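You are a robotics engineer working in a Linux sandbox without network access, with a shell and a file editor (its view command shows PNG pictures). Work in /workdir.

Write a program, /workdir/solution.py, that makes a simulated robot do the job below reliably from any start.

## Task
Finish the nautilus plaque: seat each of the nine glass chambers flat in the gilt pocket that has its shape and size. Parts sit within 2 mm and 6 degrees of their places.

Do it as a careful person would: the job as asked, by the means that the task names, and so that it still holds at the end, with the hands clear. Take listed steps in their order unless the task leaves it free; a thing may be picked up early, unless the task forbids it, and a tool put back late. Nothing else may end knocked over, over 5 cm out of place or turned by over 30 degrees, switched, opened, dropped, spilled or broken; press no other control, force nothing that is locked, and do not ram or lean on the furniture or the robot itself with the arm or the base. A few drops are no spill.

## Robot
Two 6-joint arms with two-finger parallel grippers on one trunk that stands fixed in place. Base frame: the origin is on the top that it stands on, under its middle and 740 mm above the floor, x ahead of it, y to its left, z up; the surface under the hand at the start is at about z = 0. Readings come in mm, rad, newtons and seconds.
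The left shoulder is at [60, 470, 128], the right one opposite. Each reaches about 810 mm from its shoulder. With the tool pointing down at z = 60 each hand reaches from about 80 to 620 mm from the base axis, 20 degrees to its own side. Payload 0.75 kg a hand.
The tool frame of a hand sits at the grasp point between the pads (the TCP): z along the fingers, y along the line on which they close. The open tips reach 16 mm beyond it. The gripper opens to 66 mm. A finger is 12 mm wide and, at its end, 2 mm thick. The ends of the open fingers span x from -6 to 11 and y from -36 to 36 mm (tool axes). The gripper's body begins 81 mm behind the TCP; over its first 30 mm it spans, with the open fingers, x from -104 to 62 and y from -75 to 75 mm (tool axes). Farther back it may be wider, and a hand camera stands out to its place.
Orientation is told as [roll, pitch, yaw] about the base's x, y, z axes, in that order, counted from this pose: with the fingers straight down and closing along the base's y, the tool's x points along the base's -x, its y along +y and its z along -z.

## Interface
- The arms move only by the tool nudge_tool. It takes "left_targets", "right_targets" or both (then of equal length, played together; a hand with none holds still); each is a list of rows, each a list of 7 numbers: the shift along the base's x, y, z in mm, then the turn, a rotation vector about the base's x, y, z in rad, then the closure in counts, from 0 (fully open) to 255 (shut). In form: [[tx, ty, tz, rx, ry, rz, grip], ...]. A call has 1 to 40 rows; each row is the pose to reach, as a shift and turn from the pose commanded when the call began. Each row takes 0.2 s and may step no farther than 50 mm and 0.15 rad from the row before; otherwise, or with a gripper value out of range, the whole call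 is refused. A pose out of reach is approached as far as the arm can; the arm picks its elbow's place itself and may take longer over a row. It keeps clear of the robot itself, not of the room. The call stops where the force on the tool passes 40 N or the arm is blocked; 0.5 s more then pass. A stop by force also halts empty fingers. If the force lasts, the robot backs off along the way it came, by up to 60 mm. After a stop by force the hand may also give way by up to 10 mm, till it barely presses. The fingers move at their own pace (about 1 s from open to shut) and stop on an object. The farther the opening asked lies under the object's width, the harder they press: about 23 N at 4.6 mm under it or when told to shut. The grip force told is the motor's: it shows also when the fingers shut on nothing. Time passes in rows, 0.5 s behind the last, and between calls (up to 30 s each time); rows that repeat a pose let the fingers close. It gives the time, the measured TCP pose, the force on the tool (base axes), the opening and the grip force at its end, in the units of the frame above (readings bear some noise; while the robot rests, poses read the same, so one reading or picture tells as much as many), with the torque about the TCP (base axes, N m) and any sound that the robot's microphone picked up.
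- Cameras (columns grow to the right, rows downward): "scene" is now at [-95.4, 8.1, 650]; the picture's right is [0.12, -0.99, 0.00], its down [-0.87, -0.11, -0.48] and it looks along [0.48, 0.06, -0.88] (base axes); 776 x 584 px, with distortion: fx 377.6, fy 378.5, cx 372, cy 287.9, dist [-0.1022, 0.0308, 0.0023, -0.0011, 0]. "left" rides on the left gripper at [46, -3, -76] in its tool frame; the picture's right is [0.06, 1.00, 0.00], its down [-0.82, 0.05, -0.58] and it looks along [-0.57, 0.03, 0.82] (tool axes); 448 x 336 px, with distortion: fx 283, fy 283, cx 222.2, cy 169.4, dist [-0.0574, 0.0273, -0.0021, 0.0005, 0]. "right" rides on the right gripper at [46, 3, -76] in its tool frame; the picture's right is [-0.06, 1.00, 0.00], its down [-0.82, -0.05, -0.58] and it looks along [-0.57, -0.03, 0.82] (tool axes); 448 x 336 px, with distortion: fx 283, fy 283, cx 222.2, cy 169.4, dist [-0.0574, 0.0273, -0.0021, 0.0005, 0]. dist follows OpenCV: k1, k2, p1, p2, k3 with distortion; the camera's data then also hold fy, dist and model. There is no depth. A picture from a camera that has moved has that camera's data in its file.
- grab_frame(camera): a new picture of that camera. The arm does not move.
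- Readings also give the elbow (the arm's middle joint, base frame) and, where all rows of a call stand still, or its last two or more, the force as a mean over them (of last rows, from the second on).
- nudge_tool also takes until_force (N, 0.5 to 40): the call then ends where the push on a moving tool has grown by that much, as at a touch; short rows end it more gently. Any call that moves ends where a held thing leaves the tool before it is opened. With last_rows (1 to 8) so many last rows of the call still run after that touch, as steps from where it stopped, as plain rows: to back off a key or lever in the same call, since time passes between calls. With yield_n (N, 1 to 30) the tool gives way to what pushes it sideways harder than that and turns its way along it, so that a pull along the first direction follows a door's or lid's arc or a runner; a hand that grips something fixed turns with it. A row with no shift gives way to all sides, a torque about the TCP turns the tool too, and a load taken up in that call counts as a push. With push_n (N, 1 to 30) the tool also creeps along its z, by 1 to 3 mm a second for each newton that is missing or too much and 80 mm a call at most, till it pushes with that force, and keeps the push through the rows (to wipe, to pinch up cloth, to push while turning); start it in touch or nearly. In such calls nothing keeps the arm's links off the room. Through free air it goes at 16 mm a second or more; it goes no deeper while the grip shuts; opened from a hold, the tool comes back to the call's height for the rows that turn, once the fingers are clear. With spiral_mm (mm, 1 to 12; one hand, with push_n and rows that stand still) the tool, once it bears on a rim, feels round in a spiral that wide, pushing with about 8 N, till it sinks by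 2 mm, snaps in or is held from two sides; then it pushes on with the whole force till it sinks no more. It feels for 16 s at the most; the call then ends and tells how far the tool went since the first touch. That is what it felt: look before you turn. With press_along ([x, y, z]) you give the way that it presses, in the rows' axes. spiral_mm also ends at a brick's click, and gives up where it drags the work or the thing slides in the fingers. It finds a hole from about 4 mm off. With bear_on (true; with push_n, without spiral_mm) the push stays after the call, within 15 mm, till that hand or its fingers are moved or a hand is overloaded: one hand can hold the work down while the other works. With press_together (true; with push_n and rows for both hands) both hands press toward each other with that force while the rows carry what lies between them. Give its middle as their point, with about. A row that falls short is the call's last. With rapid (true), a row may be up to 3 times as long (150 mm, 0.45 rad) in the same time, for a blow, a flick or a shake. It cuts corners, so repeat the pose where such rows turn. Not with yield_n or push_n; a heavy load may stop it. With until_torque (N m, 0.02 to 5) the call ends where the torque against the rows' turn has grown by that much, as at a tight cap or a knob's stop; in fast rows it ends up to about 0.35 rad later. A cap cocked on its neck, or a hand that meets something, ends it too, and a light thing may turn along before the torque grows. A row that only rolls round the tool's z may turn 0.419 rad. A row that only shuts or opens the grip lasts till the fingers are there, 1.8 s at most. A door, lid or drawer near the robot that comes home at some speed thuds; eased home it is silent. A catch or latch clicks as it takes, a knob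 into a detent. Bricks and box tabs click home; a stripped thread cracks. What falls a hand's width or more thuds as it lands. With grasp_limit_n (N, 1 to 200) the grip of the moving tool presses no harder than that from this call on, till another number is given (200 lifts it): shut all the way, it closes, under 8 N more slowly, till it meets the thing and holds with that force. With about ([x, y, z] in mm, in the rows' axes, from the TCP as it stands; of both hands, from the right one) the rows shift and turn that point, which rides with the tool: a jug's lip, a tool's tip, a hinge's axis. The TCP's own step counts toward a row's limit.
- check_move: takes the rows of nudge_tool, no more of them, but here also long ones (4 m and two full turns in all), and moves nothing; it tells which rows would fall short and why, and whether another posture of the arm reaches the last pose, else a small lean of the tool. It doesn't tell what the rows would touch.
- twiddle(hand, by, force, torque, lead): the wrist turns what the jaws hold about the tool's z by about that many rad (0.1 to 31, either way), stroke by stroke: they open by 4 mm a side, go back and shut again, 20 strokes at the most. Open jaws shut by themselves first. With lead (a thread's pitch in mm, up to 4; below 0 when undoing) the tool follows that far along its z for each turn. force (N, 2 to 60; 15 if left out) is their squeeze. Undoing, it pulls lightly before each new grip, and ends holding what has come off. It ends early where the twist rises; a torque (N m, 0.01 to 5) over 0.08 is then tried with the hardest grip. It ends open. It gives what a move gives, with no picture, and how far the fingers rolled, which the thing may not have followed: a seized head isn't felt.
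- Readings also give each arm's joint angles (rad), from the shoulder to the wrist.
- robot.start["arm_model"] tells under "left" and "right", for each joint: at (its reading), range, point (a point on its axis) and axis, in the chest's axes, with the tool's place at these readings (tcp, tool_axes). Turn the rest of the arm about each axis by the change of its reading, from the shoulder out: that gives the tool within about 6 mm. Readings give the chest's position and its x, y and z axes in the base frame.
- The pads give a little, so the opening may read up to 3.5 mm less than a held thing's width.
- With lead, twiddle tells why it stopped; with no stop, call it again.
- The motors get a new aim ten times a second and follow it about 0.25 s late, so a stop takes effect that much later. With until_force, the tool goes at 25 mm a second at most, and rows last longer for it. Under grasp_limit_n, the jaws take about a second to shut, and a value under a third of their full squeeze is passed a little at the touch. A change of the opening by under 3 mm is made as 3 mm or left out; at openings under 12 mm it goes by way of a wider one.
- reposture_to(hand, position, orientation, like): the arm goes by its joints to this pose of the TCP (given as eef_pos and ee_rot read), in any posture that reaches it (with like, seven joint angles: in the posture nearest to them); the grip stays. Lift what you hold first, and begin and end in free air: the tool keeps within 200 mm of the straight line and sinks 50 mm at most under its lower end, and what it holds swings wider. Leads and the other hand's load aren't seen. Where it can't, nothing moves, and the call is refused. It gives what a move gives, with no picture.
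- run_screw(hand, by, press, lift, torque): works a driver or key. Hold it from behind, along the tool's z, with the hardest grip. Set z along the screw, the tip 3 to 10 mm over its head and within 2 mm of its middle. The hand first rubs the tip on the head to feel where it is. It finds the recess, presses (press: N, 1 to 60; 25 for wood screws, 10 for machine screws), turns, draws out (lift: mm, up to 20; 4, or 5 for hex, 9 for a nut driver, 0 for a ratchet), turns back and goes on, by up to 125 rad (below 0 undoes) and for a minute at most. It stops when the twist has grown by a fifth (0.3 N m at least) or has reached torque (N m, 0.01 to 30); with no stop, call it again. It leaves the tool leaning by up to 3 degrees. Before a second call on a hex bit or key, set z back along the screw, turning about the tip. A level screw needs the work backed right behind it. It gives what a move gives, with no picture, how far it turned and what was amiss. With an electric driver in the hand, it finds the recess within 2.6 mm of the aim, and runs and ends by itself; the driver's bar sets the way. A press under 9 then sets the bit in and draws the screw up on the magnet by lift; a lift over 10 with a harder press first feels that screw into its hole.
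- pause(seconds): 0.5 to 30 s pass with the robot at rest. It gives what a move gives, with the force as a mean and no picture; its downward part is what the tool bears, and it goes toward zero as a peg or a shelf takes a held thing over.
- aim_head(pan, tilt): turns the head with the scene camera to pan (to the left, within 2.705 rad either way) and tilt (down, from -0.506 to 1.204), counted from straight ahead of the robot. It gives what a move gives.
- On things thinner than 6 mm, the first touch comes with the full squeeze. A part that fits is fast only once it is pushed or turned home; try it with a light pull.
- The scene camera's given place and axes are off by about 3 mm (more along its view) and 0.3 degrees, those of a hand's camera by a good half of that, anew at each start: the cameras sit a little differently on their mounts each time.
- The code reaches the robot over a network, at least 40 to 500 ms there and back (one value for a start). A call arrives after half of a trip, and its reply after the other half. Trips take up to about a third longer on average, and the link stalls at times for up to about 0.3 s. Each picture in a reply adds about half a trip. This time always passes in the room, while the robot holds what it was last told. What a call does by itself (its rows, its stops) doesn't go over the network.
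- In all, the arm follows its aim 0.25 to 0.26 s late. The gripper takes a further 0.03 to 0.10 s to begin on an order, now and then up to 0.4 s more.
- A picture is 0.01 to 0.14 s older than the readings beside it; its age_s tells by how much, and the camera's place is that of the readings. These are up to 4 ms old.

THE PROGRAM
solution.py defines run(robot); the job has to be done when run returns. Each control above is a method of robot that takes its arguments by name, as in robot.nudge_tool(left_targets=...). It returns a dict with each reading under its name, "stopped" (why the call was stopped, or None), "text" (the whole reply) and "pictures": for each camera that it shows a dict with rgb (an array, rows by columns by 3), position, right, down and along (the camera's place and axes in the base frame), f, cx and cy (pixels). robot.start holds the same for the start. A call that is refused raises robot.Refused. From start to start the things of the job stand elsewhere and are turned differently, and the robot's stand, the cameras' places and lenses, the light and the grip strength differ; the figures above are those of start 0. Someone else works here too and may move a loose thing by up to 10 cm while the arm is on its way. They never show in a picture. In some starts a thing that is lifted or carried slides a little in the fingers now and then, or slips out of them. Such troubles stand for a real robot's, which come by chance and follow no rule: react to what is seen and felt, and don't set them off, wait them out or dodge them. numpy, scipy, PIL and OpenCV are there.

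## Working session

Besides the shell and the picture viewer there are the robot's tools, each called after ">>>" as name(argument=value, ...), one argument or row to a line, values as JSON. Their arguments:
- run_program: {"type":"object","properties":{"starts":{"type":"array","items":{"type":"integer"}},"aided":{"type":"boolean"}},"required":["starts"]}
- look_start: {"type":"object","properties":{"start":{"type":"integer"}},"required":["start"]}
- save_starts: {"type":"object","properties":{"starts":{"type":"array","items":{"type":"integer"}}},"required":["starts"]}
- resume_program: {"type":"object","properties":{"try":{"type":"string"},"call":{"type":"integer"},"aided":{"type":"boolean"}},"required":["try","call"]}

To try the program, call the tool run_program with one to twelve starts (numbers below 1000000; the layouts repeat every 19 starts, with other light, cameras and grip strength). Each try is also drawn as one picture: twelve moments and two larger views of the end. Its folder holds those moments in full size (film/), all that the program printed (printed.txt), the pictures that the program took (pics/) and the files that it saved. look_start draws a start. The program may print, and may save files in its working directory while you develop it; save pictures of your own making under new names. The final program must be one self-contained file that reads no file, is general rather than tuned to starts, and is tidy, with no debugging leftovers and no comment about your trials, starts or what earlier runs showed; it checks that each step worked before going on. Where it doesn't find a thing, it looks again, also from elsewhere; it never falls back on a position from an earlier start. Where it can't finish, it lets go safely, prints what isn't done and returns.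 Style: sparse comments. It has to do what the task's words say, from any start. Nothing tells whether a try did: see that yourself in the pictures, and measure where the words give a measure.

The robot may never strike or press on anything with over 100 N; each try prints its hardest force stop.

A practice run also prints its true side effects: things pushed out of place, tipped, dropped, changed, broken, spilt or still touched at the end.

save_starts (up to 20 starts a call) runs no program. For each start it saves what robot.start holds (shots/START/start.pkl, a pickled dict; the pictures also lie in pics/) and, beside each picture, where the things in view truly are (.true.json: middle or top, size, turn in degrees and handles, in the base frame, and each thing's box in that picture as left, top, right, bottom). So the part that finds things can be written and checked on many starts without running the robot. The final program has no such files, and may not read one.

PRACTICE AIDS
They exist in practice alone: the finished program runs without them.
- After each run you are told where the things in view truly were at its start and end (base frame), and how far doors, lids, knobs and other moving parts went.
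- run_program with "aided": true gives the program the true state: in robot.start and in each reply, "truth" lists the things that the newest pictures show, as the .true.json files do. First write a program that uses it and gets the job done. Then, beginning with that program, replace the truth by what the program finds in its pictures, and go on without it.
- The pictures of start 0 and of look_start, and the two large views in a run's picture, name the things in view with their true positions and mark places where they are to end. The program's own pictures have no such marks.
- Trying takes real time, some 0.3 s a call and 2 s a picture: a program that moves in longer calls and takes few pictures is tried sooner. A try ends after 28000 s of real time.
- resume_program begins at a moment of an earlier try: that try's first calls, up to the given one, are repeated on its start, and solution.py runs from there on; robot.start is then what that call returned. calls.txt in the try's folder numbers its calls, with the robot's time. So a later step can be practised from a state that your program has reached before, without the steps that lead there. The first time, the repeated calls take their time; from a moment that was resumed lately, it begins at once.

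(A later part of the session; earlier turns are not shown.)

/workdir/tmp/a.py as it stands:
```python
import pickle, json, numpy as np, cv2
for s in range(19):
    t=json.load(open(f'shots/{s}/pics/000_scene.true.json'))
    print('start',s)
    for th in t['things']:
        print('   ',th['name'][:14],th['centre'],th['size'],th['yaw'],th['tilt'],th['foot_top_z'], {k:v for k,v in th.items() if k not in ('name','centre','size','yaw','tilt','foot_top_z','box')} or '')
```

```bash
cd /workdir; cat dev/p3_plaque.py dev/p4_chambers.py
```

```text
# ---------------------------------------------------------------- the plaque

def plaque_edges():
    """Points on the plaque's edges. Each has a profile of three points, of which one bounds it in a picture."""
    inner_face = np.array([(1.82, FLOOR), (1.82, 24.7), (1.0, RIM)])
    outer_face = np.array([(0, PLAQUE_TOP), (0, RIM), (0, RIM)])
    slab = np.array([(-1, PLAQUE_TOP), (-0.3, PLAQUE_TOP - 0.3), (0, PLAQUE_TOP - 1)])
    rows = []

    def add(a, b, fractions, normal, profile, kind):
        for u in fractions:
            rows.append((np.c_[a + (b - a) * u + profile[:, :1] * normal, profile[:, 1]], [*normal, 0], kind))

    for k in range(9):
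        outline = cell(k)
        for e, normal in enumerate(inward(outline)):
            a, b = outline[e], outline[(e + 1) % 7]
            fractions = np.linspace(0.22, 0.8, 8) if e in (0, 5) else np.linspace(0.3, 0.7, 4 if e == 6 else 3)
            add(a, b, fractions, normal, inner_face, k)
            if e not in (0, 5) or (k, e) in ((0, 0), (8, 5)):
                add(a, b, fractions, -normal, outer_face, 9)
    outline = PLAQUE_HALF * [(1, 1), (-1, 1), (-1, -1), (1, -1)]
    for e, normal in enumerate(inward(outline)):
        add(outline[e], outline[(e + 1) % 4], np.linspace(0.05, 0.95, 16), -normal, slab, 10)
    return [np.array(column) for column in zip(*rows)]


PLAQUE_EDGES = plaque_edges()


def gilt(view):
    return np.ascontiguousarray(view.log @ np.float32([0.5, 0.5, -1]))


def search_plaque(view, guess, reach, turns, scales=(1.0,), step=1.0):
    """Matches the pattern of the gilt walls; gives the best pose near the guess."""
    centre = guess[:3, 3]
    walls, valid, _ = view.from_above(gilt(view), centre[:2], 110 + np.asarray(reach), step, 24.0)
    walls = cv2.morphologyEx(walls, cv2.MORPH_TOPHAT, disc(int(round(4.5 / step))))
    walls = blur(np.minimum(walls, 0.5) * cv2.erode(valid.astype(np.uint8), disc(2)), 0.8)
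    walls -= blur(walls, 6 / step)
    size = int(round(220 / step)) + 1
    best = None
    for angle in bearing(guess[:3, 0]) + np.asarray(turns, float):
        for scale in scales:
            pattern = np.zeros((size, size), np.float32)
            for k in range(9):
                line = (scale * cell(k) @ about('z', angle)[:2, :2].T + 110)[:, ::-1] / step
                cv2.polylines(pattern, [np.round(line * 16).astype(np.int32)], True, 1, 1, cv2.LINE_8, 4)
            match = cv2.matchTemplate(walls, pattern, cv2.TM_CCORR) / np.sqrt(pattern.sum())
            if best is None or match.max() > best[0]:
                best = match.max(), angle, scale, np.unravel_index(match.argmax(), match.shape)
    _, angle, scale, index = best
    seen = np.array([*(centre[:2] + np.array(index) * step - reach), 24.0])
    eye = view.camera[:3, 3]
    return pose(about('z', angle), eye + (seen - eye) / scale - 24 * UP)


def fit_plaque(view, plaque, ranges, stiffness, covers=()):
    """Refines the plaque's pose on its edges; gives it, and the number and the share of edges that agree."""
    profiles, normals, kinds = PLAQUE_EDGES
    clear = view.clear.copy()
    for points in covers:
        clear[view.shadow(points, 2)] = 0
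    image = blur(view.rgb @ np.float32([0.5, 0.5, -1.1]), 0.6)
    prior = plaque
    for reach in ranges:
        outward = normals @ plaque[:3, :3].T
        points = apply(plaque, profiles)
        _, across, _ = view.across(points[:, 0], np.cross(outward, UP), outward)
        bound = (view.project(points) * across[:, None]).sum(2).argmax(1)
        points = points[np.arange(len(points)), bound]
        steps = np.arange(-reach - 1, reach + 1.01, 0.5)
        lines = view.project(points)[:, None] + across[:, None] * steps[:, None]
        values = sample(image, lines)
        offsets, strength = peak((values[:, :-2] - values[:, 2:]) * np.where(kinds == 10, -1, 1)[:, None], steps[1:-1])
        facing = ((view.camera[:3, 3] - points) * outward).sum(1)
        shown = (sample(clear, lines).min(1) > 0.9) & ((kinds < 10) | (facing < -5))
        weights = shown * np.clip(strength / 5 - 0.5, 0, 1)
        plaque = moved(plaque, robust_step(view.slopes(points, across, plaque[:3, 3]), offsets, weights,
                                           0.2 + reach / 6, stiffness, difference(prior, plaque)))
    agreeing = int(((weights > 0.3) & (abs(offsets) < 0.9)).sum())
    return plaque, agreeing, agreeing / max(shown.sum(), 1)


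# ---------------------------------------------------------------- the chambers

# log(red / green) and log(blue / green) in neutral light
HUES = np.array([(-0.80, -0.07), (-0.85, -0.07), (-0.83, -0.06), (-0.64, 0.16), (-0.38, 0.10),
                 (-0.41, -0.20), (-0.19, -0.20), (0.0, -0.03), (0.27, -0.60)])
WOOD = np.array([0.33, -0.47])
WHITE, AMBER = 7, 8


def chroma(view):
    return view.log[..., [0, 2]] - view.log[..., 1:2]


def off_hue(colours, hue, palest, deepest):
    amount = np.clip(colours @ hue / (hue @ hue), palest, deepest)
    return length(colours - amount[..., None] * hue)


def colour_cast(view):
    """The tint of light and camera, judged by the wood in the picture."""
    colours = chroma(view)[::4, ::4][view.clear[::4, ::4] > 0]
    wood = colours[(off_hue(colours, WOOD, 0.4, 1.3) < 0.09)]
    side = unit(WOOD[::-1] * (1, -1))
    return side * np.median(wood @ side) if len(wood) > 300 else np.zeros(2)


def likeness(view, k):
    """How much each pixel looks like chamber k, from 0 to 1."""
    colours = blur(chroma(view), 0.7) - colour_cast(view)
    own = off_hue(colours, HUES[k], 0.7 if k == AMBER else 0.45, 1.6)
    wood = off_hue(colours, WOOD, 0.25, 1.6)
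    like = np.clip(0.5 + (wood - own) / (0.07 if k == AMBER else 0.12), 0, 1) * np.clip(2 - own / 0.1, 0, 1)
    brightness = view.log[..., 1] - np.median(view.log[..., 1][view.clear > 0])
    return (like * np.clip((brightness + (0.3 if k == WHITE else 1.6)) / 0.3, 0, 1)).astype(np.float32)


def chamber_edges():
    """Points on a chamber's edges: the two corners, the fraction between them, the two faces, the share of the edge."""
    rows = []
    for e, count in enumerate((6, 2, 2, 2, 2, 6, 3)):
        following = (e + 1) % 7
        for u in (np.arange(count) + 0.7) / (count + 0.4):
            rows += [(e, following, u, e, 7, 1 / count), (e + 7, following + 7, u, e, 8, 1 / count)]
        rows += [(e, e + 7, u, (e - 1) % 7, e, 1 / 3) for u in (0.25, 0.5, 0.75)]
    return [np.array(column) for column in zip(*rows)]


CHAMBER_EDGES = chamber_edges()
CORNERS = np.array([chamber.corners for chamber in CHAMBERS])
NORMALS = np.array([chamber.normals for chamber in CHAMBERS])


def measure_chambers(view, layers, kinds, poses, reach):
    """Seeks the edges of posed chambers within reach pixels. layers holds log colour, likeness and the mask."""
    first, second, fraction, face_a, face_b, share = CHAMBER_EDGES
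    corners = apply(poses, CORNERS[kinds])
    faces = NORMALS[kinds] @ np.swapaxes(poses[:, :3, :3], 1, 2)
    edges = corners[:, second] - corners[:, first]
    points = corners[:, first] + edges * fraction[:, None]
    sight = view.camera[:3, 3] - points
    a, b = (faces[:, face_a] * unit(sight)).sum(-1), (faces[:, face_b] * unit(sight)).sum(-1)
    rim = a * b < 0
    sharp = (faces[:, face_a] * faces[:, face_b]).sum(-1) < 0.9
    crease = sharp & (np.minimum(a, b) * THICK * view.focal[0] / length(sight) > max(reach, 3))
    pixels, across, scale = view.across(points, unit(edges), faces[:, face_a] + faces[:, face_b])

    step = max(0.5, reach / 7)
    gap = 2 if step < 0.8 else 1
    steps = step * np.arange(-int(reach / step) - 1 - 2 * gap, int(reach / step) + 2 + 2 * gap)
    used = rim | crease
    lines = pixels[used][:, None] + across[used][:, None] * steps[:, None]
    colour, like, clear = (sample(layer, lines) for layer in layers)
    contrast = length(colour[:, 3 * gap:-gap] - colour[:, gap:-3 * gap])
    inside, outside = like[:, :-4 * gap], like[:, 4 * gap:]
    fitting = np.where(rim[used][:, None], np.maximum(inside - outside, 0.25 * inside), 0.6 * np.maximum(inside, outside))
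    clear = np.minimum(clear[:, gap:-3 * gap], clear[:, 3 * gap:-gap])
    response = contrast / (contrast + 0.12) * (0.15 + 0.85 * fitting) * clear
    offsets, strength, span = np.zeros((3,) + used.shape)
    offsets[used], strength[used] = peak(response, steps[2 * gap:-2 * gap])
    span[used] = clear[:, clear.shape[1] // 2] > 0.9
    span *= scale * length(edges) * share * np.where(rim, 1, 0.5)
    return view.slopes(points, across, poses[:, None, :3, 3]), offsets, strength, span


def fit_chambers(views, kinds, poses, schedule, stiffness, anchored=False):
    """Refines many guesses at once. schedule lists (reach in pixels, guesses kept). Gives kinds, poses, scores, best first."""
    kinds, priors = np.asarray(kinds), poses
    layers = [(view.log, likeness(view, kinds[0]), view.clear) for view in views]
    for reach, keep in schedule:
        measured = [measure_chambers(view, layer, kinds, poses, reach) for view, layer in zip(views, layers)]
        slopes, offsets, strength, span = (np.concatenate(column, 1) for column in zip(*measured))
        pull = difference(priors, poses) if anchored else np.zeros((len(poses), 6))
        change = robust_step(slopes, offsets, np.minimum(strength / 0.4, 1) ** 2 * span / 12, 0.25 + reach / 6, stiffness, pull)
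        miss = offsets - (slopes @ change[..., None])[..., 0]
        agreement = np.minimum(strength / 0.4, 1) * np.exp(-0.5 * (miss / (0.5 + reach / 8)) ** 2)
        scores = (agreement * span).sum(1) / (span.sum(1) + 20)
        order = np.argsort(-scores)[:keep]
        kinds, poses, priors, scores = kinds[order], moved(poses, change)[order], priors[order], scores[order]
    return kinds, poses, scores


def resting_guesses(kinds, spot):
    """Poses of chambers lying on each of their faces, turned all ways, with their middles at a spot."""
    all_kinds, poses = [], []
    for k in kinds:
        chamber = CHAMBERS[k]
        for face in (7, 8, 0, 2, 5, 6):
            rest = Rotation.align_vectors([-UP], [chamber.normals[face]])[0].as_matrix()
            rotations = about('z', np.arange(0, 360, 15 if face == 7 else 20)[:, None]) @ rest
            poses.append(pose(rotations, spot - rotations @ chamber.middle))
            all_kinds += [k] * len(rotations)
    return np.array(all_kinds), np.concatenate(poses)


def colour_spots(views, k, centre, half, height, step=2.0):
    """Places that look like chamber k, as (strength, point), strongest first."""
    total = count = 0
    for view in views:
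        like, valid, grid = view.from_above(likeness(view, k), centre, half, step, height)
        total, count = total + like * valid, count + valid
    like = (total / np.maximum(count, 1)).astype(np.float32)
    size = CHAMBERS[k].width / step
    response = blur(like, 0.28 * size) - 0.7 * blur(like, 0.9 * size)
    tops = (response == ndimage.maximum_filter(response, int(size))) & (response > 0.08)
    return sorted(zip(response[tops], grid[tops]), key=lambda spot: -spot[0])


def identify(views, kinds, spot):
    """The number and pose of the chamber that the views show near spot, or None if they leave doubt."""
    kinds, poses = resting_guesses(kinds, spot)
    schedule = [(16, 500), (14, 500), (11, 300), (9, 150), (7, 80), (6, 60), (5, 40), (4, 30), (3, 20), (3, 20), (2, 20), (2, 20)]
    kinds, poses, scores = fit_chambers(views, kinds, poses, schedule, stiffness_of((4, 4, 1.5), (5, 5, 15)))
    scores = scores - 0.05 * np.maximum(-2 - apply(poses, CORNERS[kinds])[..., 2].min(1), 0)
    best = scores.argmax()
    k, chamber = int(kinds[best]), poses[best]
    apart = difference(poses, chamber)
    rivals = scores[(kinds != k) | (length(apart[:, :3]) > 6) | (length(apart[:, 3:]) > 0.35)]
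    if scores[best] < 0.52 or (rivals > scores[best] - 0.04).any():
        return None
    if tilt(chamber) < 7:
        _, flat, score = fit_chambers(views, [k], levelled(chamber, chamber[2, 3])[None], [(3, 1), (2, 1), (2, 1)],
                                      stiffness_of(3, (0.01, 0.01, 5)))
        chamber = flat[0] if score[0] > scores[best] - 0.05 else chamber
    return k, chamber


def fit_seated(views, k, seat):
    """The pose and score of chamber k at its pocket, whether it lies in it or rides on the rim."""
    changes = np.array([[0, 0, 0, 0, 0, 0], [0, 0, 5, 0, 0, 0]]
                       + [[2 * x, 2 * y, 3, 0.2 * y, -0.2 * x, 0] for x, y in ((1, 0), (0, 1), (-1, 0), (0, -1))], float)
    schedule = [(r, 6) for r in (5, 4, 3, 2, 2)]
    _, free, free_score = fit_chambers(views, [k] * 6, moved(seat, changes), schedule, stiffness_of(2, 5))
    _, flat, flat_score = fit_chambers(views, [k], seat[None], schedule, stiffness_of((1, 1, 0.1), (0.1, 0.1, 2)), anchored=True)
    return (flat[0], flat_score[0]) if flat_score[0] > free_score[0] - 0.06 else (free[0], free_score[0])


def squared(held):
    """A gripped chamber's pose in the tool's frame once the jaws have centred and squared it."""
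    axis = held[:3, abs(held[1, :3]).argmax()]
    twist = np.cross(axis, [0, np.sign(axis[1]), 0])
    return pose(turn(unit(twist) * np.arcsin(min(length(twist), 1))) @ held[:3, :3], held[:3, 3] * [1, 0, 1])
```

```bash
cd /workdir; cat dev/p5_arm.py dev/p9_debug.py dev/dbg.py dev/a.py
```

```text
# ---------------------------------------------------------------- the arms

JOINTS = [0, 1, 3, 4, 5, 6]
PLAY = np.array([3, 15, 6, 2, 3, 2.5]) * 1e-3  # how far each joint trails its command through friction, rad
USABLE = np.array([(-2.9, 2.9), (-1.5, 1.15), (0.5, 2.95), (-1.6, 1.6), (0.25, 2.15), (-2.98, 2.98)])
OPEN = 66.0


class Trouble(Exception):
    pass


class Arm:
    """One arm. Poses are true ones: the joint offsets and the camera's mount are found by calibrate."""

    def __init__(self, robot, side):
        self.robot, self.side = robot, side
        start = robot.start
        model = start['arm_model'][side]
        chest = pose(np.array(start['chest axes']).T, start['chest position'])
        self.at = np.array(model['at'])[JOINTS]
        self.points = apply(chest, np.array(model['point'])[JOINTS])
        self.axes = unit(np.array(model['axis'])[JOINTS] @ chest[:3, :3].T)
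        self.rest = chest @ pose(Rotation.from_matrix(np.array(model['tool_axes']).T).as_matrix(), model['tcp'])
        self.shoulder = self.points[1]
        self.offsets, self.shift, self.lag = np.zeros(6), np.zeros(3), np.zeros(6)
        self.grip, self.holding = 0, False
        self.read(start)
        self.mount = inverse(self.tool) @ picture_pose(start['pictures'][side])

    def forward(self, joints):
        rotation, origin, axes, points = np.eye(3), np.zeros(3), [], []
        for axis, point, step in zip(self.axes, self.points, turn(self.axes * (joints - self.at)[:, None])):
            axes.append(rotation @ axis)
            points.append(rotation @ point + origin)
            origin = origin + rotation @ (point - step @ point)
            rotation = rotation @ step
        T = pose(rotation, origin) @ self.rest
        return T, np.vstack([np.cross(axes, T[:3, 3] - points).T, np.transpose(axes)])

    def read(self, reply):
        """Takes a reply's readings. The position is read more finely than the joints, so it refines them."""
        joints = np.array(reply[self.side + '_joint angles'])[JOINTS]
        T, jacobian = self.forward(joints)
        self.joints = joints + np.linalg.pinv(jacobian[:3], 1e-2) @ (reply[self.side + '_eef_pos'] - T[:3, 3])
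        self.width = reply[self.side + '_width']

    def tool_at(self, joints):
        return shifted(self.forward(joints + self.offsets)[0], self.shift)

    @property
    def tool(self):
        return self.tool_at(self.joints)

    def solve(self, target, joints):
        for _ in range(40):
            T, jacobian = self.forward(joints + self.offsets)
            step = np.linalg.lstsq(jacobian, difference(target, shifted(T, self.shift)), rcond=None)[0]
            joints = joints + step * min(1, 0.4 / (abs(step).max() + 1e-12))
            if abs(step).max() < 1e-5:
                return joints
        return None

    def joints_for(self, target):
        """Joint readings that put the tool at target in the usual posture, or None."""
        seed = np.array([self.at[0], 0, 1.7, 0, 1.4, 0])
        swing = bearing(target[:3, 3] - self.shoulder) - bearing(self.tool_at(seed)[:3, 3] - self.shoulder)
        seed[0] += np.radians((swing + 180) % 360 - 180) * self.axes[0, 2]
        roll = self.tool_at(seed)[:3, :3].T @ target[:3, :3]
        seed[5] = np.arctan2(roll[1, 0] - roll[0, 1], roll[0, 0] + roll[1, 1]) * (self.axes[5] @ self.rest[:3, 2])
        joints = self.solve(target, seed)
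        if joints is None:
            return None
        joints[5] = (joints[5] + np.pi) % (2 * np.pi) - np.pi
        return joints if ((joints > USABLE[:, 0]) & (joints < USABLE[:, 1])).all() else None

    def rows(self, commands):
        now, rows, before = self.forward(self.joints + self.lag)[0], [], np.zeros(3)
        for command in commands:
            change = difference(self.forward(command)[0], now)
            before = min((change[3:], change[3:] - 2 * np.pi * unit(change[3:])), key=lambda way: length(way - before))
            rows.append([*map(float, change[:3]), *map(float, before), self.grip])
        return rows

    def reaches(self, *targets):
        """Whether the arm gets to each target, clear of the robot itself."""
        goals = [self.joints_for(target) for target in targets]
        if any(goal is None for goal in goals):
            return False
        for goal in goals:
            path = np.linspace(self.joints, goal, int(abs(goal - self.joints).max() / 0.7) + 2)[1:]
            reply = self.robot.check_move(**{self.side + '_targets': self.rows(path)})
            if any('fall short' in key for key in reply):
                return False
        return True

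    def send(self, commands, **options):
        """Plays joint commands; tells whether they ran to their end."""
        reply = self.robot.nudge_tool(**{self.side + '_targets': self.rows(commands)}, **options)
        self.read(reply)
        self.lag = np.zeros(6) if reply['stopped'] else np.clip(commands[-1] - self.joints, -1.3 * PLAY, 1.3 * PLAY)
        if self.holding and self.width < self.holding - 5:
            self.holding = False
            raise Trouble('it slipped out of the fingers')
        return not reply['stopped']

    def line(self, target, pace=40.0, **options):
        """Goes straight to target at up to pace mm a row, leading each joint by its friction."""
        start, goal = self.joints, self.joints_for(target)
        if goal is None:
            raise Trouble('a pose is out of reach')
        origin = self.tool[:3, 3]
        count = int(1.6 * max(length(target[:3, 3] - origin) / pace, abs(goal - start)[3:].sum() / 0.125,
                              (abs(goal - start)[3:].sum() + abs(goal - start)[0]) / 0.14)) + 2
        commands, before, lag = [], start, self.lag
        for u in (1 - np.cos(np.linspace(0, np.pi, count + 1)[1:])) / 2:
            between = start + (goal - start) * u
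            joints = self.solve(pose(self.tool_at(between)[:3, :3], origin + (target[:3, 3] - origin) * u), between)
            joints = between if joints is None else joints
            bound = np.maximum(0.75 * PLAY, abs(lag))
            lag = np.clip(lag + 4 * (joints - before), np.where(lag < 0, -bound, -0.75 * PLAY), np.where(lag > 0, bound, 0.75 * PLAY))
            commands.append(joints + lag)
            before = joints
        commands.append(commands[-1])
        while commands:
            swept = np.cumsum(abs(np.diff([self.joints] + commands, axis=0))[:, [0, 3, 4, 5]].sum(1))
            count = min(40, int(np.searchsorted(swept, 2.8)))
            if not self.send(self.spaced(commands[:count]), **options):
                return False
            commands = commands[count:]
        return True

    def spaced(self, commands):
        """The commands with more put between them where a row would step too far."""
        spaced, before = [], self.joints + self.lag
        for command in commands:
            step = difference(self.forward(command)[0], self.forward(before)[0])
            spaced += list(np.linspace(before, command, int(max(length(step[:3]) / 47, length(step[3:]) / 0.143)) + 2)[1:])
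            before = command
        return spaced[:39] + spaced[39:][-1:]

    def go(self, target, pace=40.0):
        if not self.line(target, pace):
            raise Trouble('the arm was stopped on its way')

    def settle(self, target, wrist_only=False, tolerance=0.5, steps=5):
        """Creeps onto target. The wrist alone corrects sideways without undoing the lead of the heavy joints."""
        for _ in range(steps):
            error = difference(target, self.tool)
            if length(error[:2]) < tolerance and length(error[3:]) < 0.015 + 0.015 * wrist_only and abs(error[5]) < 0.012 \
                    and (wrist_only or abs(error[2]) < 2 * tolerance):
                return
            jacobian = self.forward(self.joints + self.offsets)[1]
            if wrist_only:
                weights = np.array([1, 1, 0.1, 10, 10, 60])
                change = np.r_[0, 0, 0, np.linalg.lstsq(jacobian[:, 3:] * weights[:, None], error * weights, rcond=None)[0]]
            else:
                change = np.linalg.solve(jacobian, error)
            moving = abs(change) > np.array([0.7, 1, 1, 1.2, 1.2, 2]) * 1e-3
            way = np.sign(change)
            command = self.joints + np.where(moving, change + way * np.maximum(0.8 * PLAY, self.lag * way), self.lag * (1 if wrist_only else 0.6))
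            self.send(self.spaced([(self.joints + self.lag + command) / 2, command, command]))

    def open_to(self, width):
        self.holding = False
        self.grip = int(round(255 * np.clip(1 - width / OPEN, 0, 1)))
        self.read(self.robot.nudge_tool(**{self.side + '_targets': [[0, 0, 0, 0, 0, 0, self.grip]] * 2}))

    def look(self):
        tool = self.tool
        view = View(self.robot.grab_frame(camera=self.side)['pictures'][self.side], tool @ self.mount)
        for side in (1, -1):
            corners = finger(self.width, side)
            wide = np.vstack([corners, corners[[0, 4]] + 0.4 * (corners[[0, 4]] - corners[[1, 3]])])
            view.clear[view.shadow(apply(tool, wide), 2)] = 0
        view.clear[160:][ndimage.binary_opening(view.rgb[160:].max(2) < 45, iterations=4)] = 0
        return view

    def calibrate(self, sightings, plaque):
        """Fits the joint offsets to sightings (joints, plaque's pose in the camera's frame) of the plaque."""
        def misses(x):
            self.offsets, self.shift = x[:6], x[6:9]
            self.mount = mount @ pose(turn(x[9:12]), x[12:])
            seen = [difference(self.tool_at(joints) @ self.mount @ relative, plaque) for joints, relative in sightings]
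            return np.r_[np.ravel(np.array(seen) / [0.35, 0.35, 0.35, 0.004, 0.004, 0.003]),
                         x / [0.025, 0.015, 0.015, 0.04, 0.04, 0.07, 8, 8, 1, 0.003, 0.003, 0.003, 0.3, 0.3, 0.3]]

        mount = self.mount
        fit = least_squares(misses, np.r_[self.offsets, self.shift, np.zeros(6)], x_scale='jac')
        return abs(misses(fit.x)[:-15]).max()




import pickle, traceback, time
np.set_printoptions(suppress=True, linewidth=200, precision=2)
LOG, TXT, CTX = [], [], dict(n=0, t=0, truth=None, k=None)
def say(*a): TXT.append(f"[{CTX['n']} {CTX['t']:.0f}s] " + ' '.join(str(x) for x in a))
class Spy:
    def __init__(s, r): s.r = r; s.start = r.start; s.Refused = r.Refused
    def __getattr__(s, name):
        def call(**kw):
            try: reply = getattr(s.r, name)(**kw)
            except s.r.Refused as e: say('REFUSED', name, e); raise
            CTX['n'] += 1; CTX['t'] = reply.get('time_s', CTX['t'])
            if name == 'grab_frame': CTX['truth'] = reply.get('truth')
            if reply.get('stopped'): say('  stopped', name, reply['stopped'], kw.get('until_force'))
            if name == 'check_move' and 'fall short' in reply['text']: say('  check', reply['text'][:160])
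            for line in reply.get('text', '').splitlines():
                if 'sound' in line or 'fell short' in line: say('  TEXT', line[:200])
            if name == 'nudge_tool': CTX['force'] = {x: reply[x + '_force'] for x in ('left', 'right')}
            return reply
        return call
_vinit = View.__init__
def vinit(s, picture, camera):
    _vinit(s, picture, camera); s.id = len(PICS); PICS.append(dict(pic=picture, n=CTX['n'], truth=CTX['truth']))
PICS = []; View.__init__ = vinit
def pack(v): return (v.id, v.camera.copy(), np.packbits(v.clear > 0))
def wrap(owner, name, after):
    f = getattr(owner, name) if not isinstance(owner, dict) else owner[name]
    def g(*a, **kw):
        try: r = f(*a, **kw)
        except Trouble as e: say(name, 'TROUBLE', e); raise
        after(r, *a, **kw); return r
    if isinstance(owner, dict): owner[name] = g
    else: setattr(owner, name, g)
def deg(d): return np.r_[d[:3], np.degrees(d[3:])]
def a_fit(r, views, kinds, poses, schedule, stiffness, anchored=False):
    import sys
    LOG.append(dict(kind=sys._getframe(2).f_code.co_name, n=CTX['n'], views=[pack(v) for v in views], k=int(r[0][0]), pose=r[1][0], score=r[2][0], prior=poses[0], many=len(poses)))
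    CTX.setdefault('scores', []).append(round(float(r[2][0]), 2))
def scores(): return CTX.pop('scores', [])
wrap(globals(), 'fit_chambers', a_fit)
def a_pl(r, view, plaque, ranges, stiffness, covers=()):
    LOG.append(dict(kind='plaque', n=CTX['n'], views=[pack(view)], pose=r[0], prior=plaque, covers=covers, score=r[2], count=r[1]))
    say('   plaque pic', view.id, r[1], round(r[2], 2), deg(difference(r[0], plaque)))
wrap(globals(), 'fit_plaque', a_pl)
def a_id(r, views, kinds, spot):
    LOG.append(dict(kind='identify_call', n=CTX['n'], views=[pack(v) for v in views], kinds=kinds, spot=spot, result=r))
    say(' identify pics', [v.id for v in views], kinds, scores(), None if r is None else (r[0], r[1][:3, 3], round(float(tilt(r[1])), 1), 'low', round(float(apply(r[1], CORNERS[r[0]])[:, 2].min()), 1)))
wrap(globals(), 'identify', a_id)
wrap(globals(), 'fit_seated', lambda r, views, k, seat: say(' seated?', k, [v.id for v in views], scores(), deg(difference(r[0], seat))))
wrap(Arm, 'calibrate', lambda r, s, *a: say(' cal', s.side, round(r, 1), np.degrees(s.offsets), s.shift))
wrap(Arm, 'settle', lambda r, s, target, **kw: say('   settled', kw.get('wrist_only', ''), deg(difference(s.tool, target))))
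wrap(Arm, 'line', lambda r, s, target, pace=40, **kw: (kw or not r or length(difference(s.tool, target)[:3]) > 4) and say('   line', r, deg(difference(s.tool, target)), CTX['force'][s.side]))
wrap(Arm, 'open_to', lambda r, s, w: w == 0 and say('  shut', s.width))
wrap(Job, 'recheck', lambda r, s, view, k, c, reach: say('  recheck pic', view.id, scores(), deg(difference(r, c))))
wrap(Job, 'in_hand', lambda r, s, arm, view, k, held: say('  in_hand pic', view.id, scores(), deg(difference(r, held)), 'at', r[:3, 3] - TIP, 'vs seat', deg(difference(arm.tool @ r, s.seat_pose(k))), arm.width))
wrap(Job, 'choose_grip', lambda r, s, arm, k, c: say(' grip', arm.side, k, r[0][:3, 0], round(r[1], 1), r[2]))
wrap(Job, 'fits_seat', lambda r, s, *a: r or say(' does not fit seat'))
wrap(Job, 'survey', lambda r, s, *a: say('survey', r[:2, 3], round(bearing(r[:3, 0])), {k: [p[:2].round().tolist() for p in v[:3]] for k, v in s.spots.items() if k not in s.seated}))
wrap(Job, 'examine', lambda r, s, arm, k, spot: r or say(' examine failed', k, spot))
for name in ('pick', 'insert', 'set_down', 'refind_plaque', 'inspect'):
    wrap(Job, name, lambda r, s, *a, name=name: say(name.upper(), r if name in ('insert', 'inspect') else ''))
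wrap(Job, 'seat', lambda r, s, k: say('=========== done with', k, k in s.seated))
wrap(Arm, 'look', lambda r, s: PICS[-1].update(side=s.side, read=s.forward(s.joints)[0], tool=s.tool, width=s.width, joints=s.joints))
_run = run
def run(robot):
    t0 = time.time()
    try: _run(Spy(robot))
    except Exception: say(traceback.format_exc()); print(traceback.format_exc()[-600:])
    finally:
        open('trace.txt', 'w').write('\n'.join(TXT) + '\n')
        pickle.dump((PICS, LOG), open('log.pkl', 'wb'))
        print('calls', CTX['n'], 'pics', len(PICS), 'sim', round(CTX['t']), 'real', round(time.time() - t0))
from lib import *
import pickle,sys,time
sys.path.insert(0,'/workdir/tmp');from common import montage
np.set_printoptions(suppress=True,linewidth=200,precision=2)
SIZES=[(26,27),(29,37),(32,36),(41,33),(48,34),(38,43),(44,58),(50,52),(66,52)]
def tr(T,k):
    for t in T or []:
        if t['name'].endswith('chamber') and tuple(int(v) for v in t['size'][:2])==SIZES[k]: return t
def truthpose(k,T):
    c=CHAMBERS[k];P=T@inverse(c.seat);o=inset(cell(k),2.52);return apply(P,[[*(o.min(0)+o.max(0))/2,FLOOR+8]])[0],bearing(P[:3,0])-90
def load(run): return pickle.load(open(f'/workdir/runs/{run}/log.pkl','rb'))
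def unpack(PICS,p):
    v=View(PICS[p[0]]['pic'],p[1]);v.clear=np.unpackbits(p[2])[:v.clear.size].reshape(v.clear.shape).astype(np.float32);v.id=p[0];return v
def overlay(v,k,T,z=2,half=70,like=False,text=''):
    im=v.rgb if not like else np.dstack([likeness(v,k)*255]*3)
    im=im*(.75+.25*v.clear[...,None])
    im=cv2.resize(im.astype(np.uint8),None,fx=z,fy=z,interpolation=cv2.INTER_CUBIC);uv=(v.project(apply(T,CHAMBERS[k].corners))+.5)*z-.5
    f=(inverse(T)@v.camera)[:3,3]@CHAMBERS[k].normals.T>CHAMBERS[k].depths
    for a,b,u,fa,fb,_ in zip(*CHAMBER_EDGES):
        if f[fa] or f[fb]: cv2.circle(im,tuple(np.round((uv[a]+(uv[b]-uv[a])*u)*8).astype(int).tolist()),10,(255,0,0),-1,cv2.LINE_AA,3)
    c=np.round(uv.mean(0)).astype(int);h=half*z;im=np.pad(im,((h,h),(h,h),(0,0)));c=np.clip(c,0,[447*z,335*z]);im=im[c[1]:c[1]+2*h,c[0]:c[0]+2*h].copy()
    cv2.putText(im,f'{v.id} {text}',(4,16),0,.55,(255,255,0),2);return im
def deg(d): return np.r_[d[:3],np.degrees(d[3:])]
from dbg import *
PICS,LOG=load('012_start19')
for side in ('left','right'):
    P=[(i,p) for i,p in enumerate(PICS) if p.get('side')==side];M=[inverse(p['read'])@picture_pose(p['pic']) for i,p in P]
    for (i,p),m in zip(P,M): print(side,i,deg(difference(m,M[0])),np.degrees(p['joints']).round())
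ims=[]
for l in LOG:
    if l['kind']=='identify' and l['many']>1:
        ims+=[overlay(unpack(PICS,p),l['k'],l['pose'],3,45,text=f"k{l['k']} {l['score']:.2f}") for p in l['views'][-2:]]
    if l['kind']=='recheck': ims.append(overlay(unpack(PICS,l['views'][0]),l['k'],l['pose'],2,67))
montage(ims,6,'m1.png')
```

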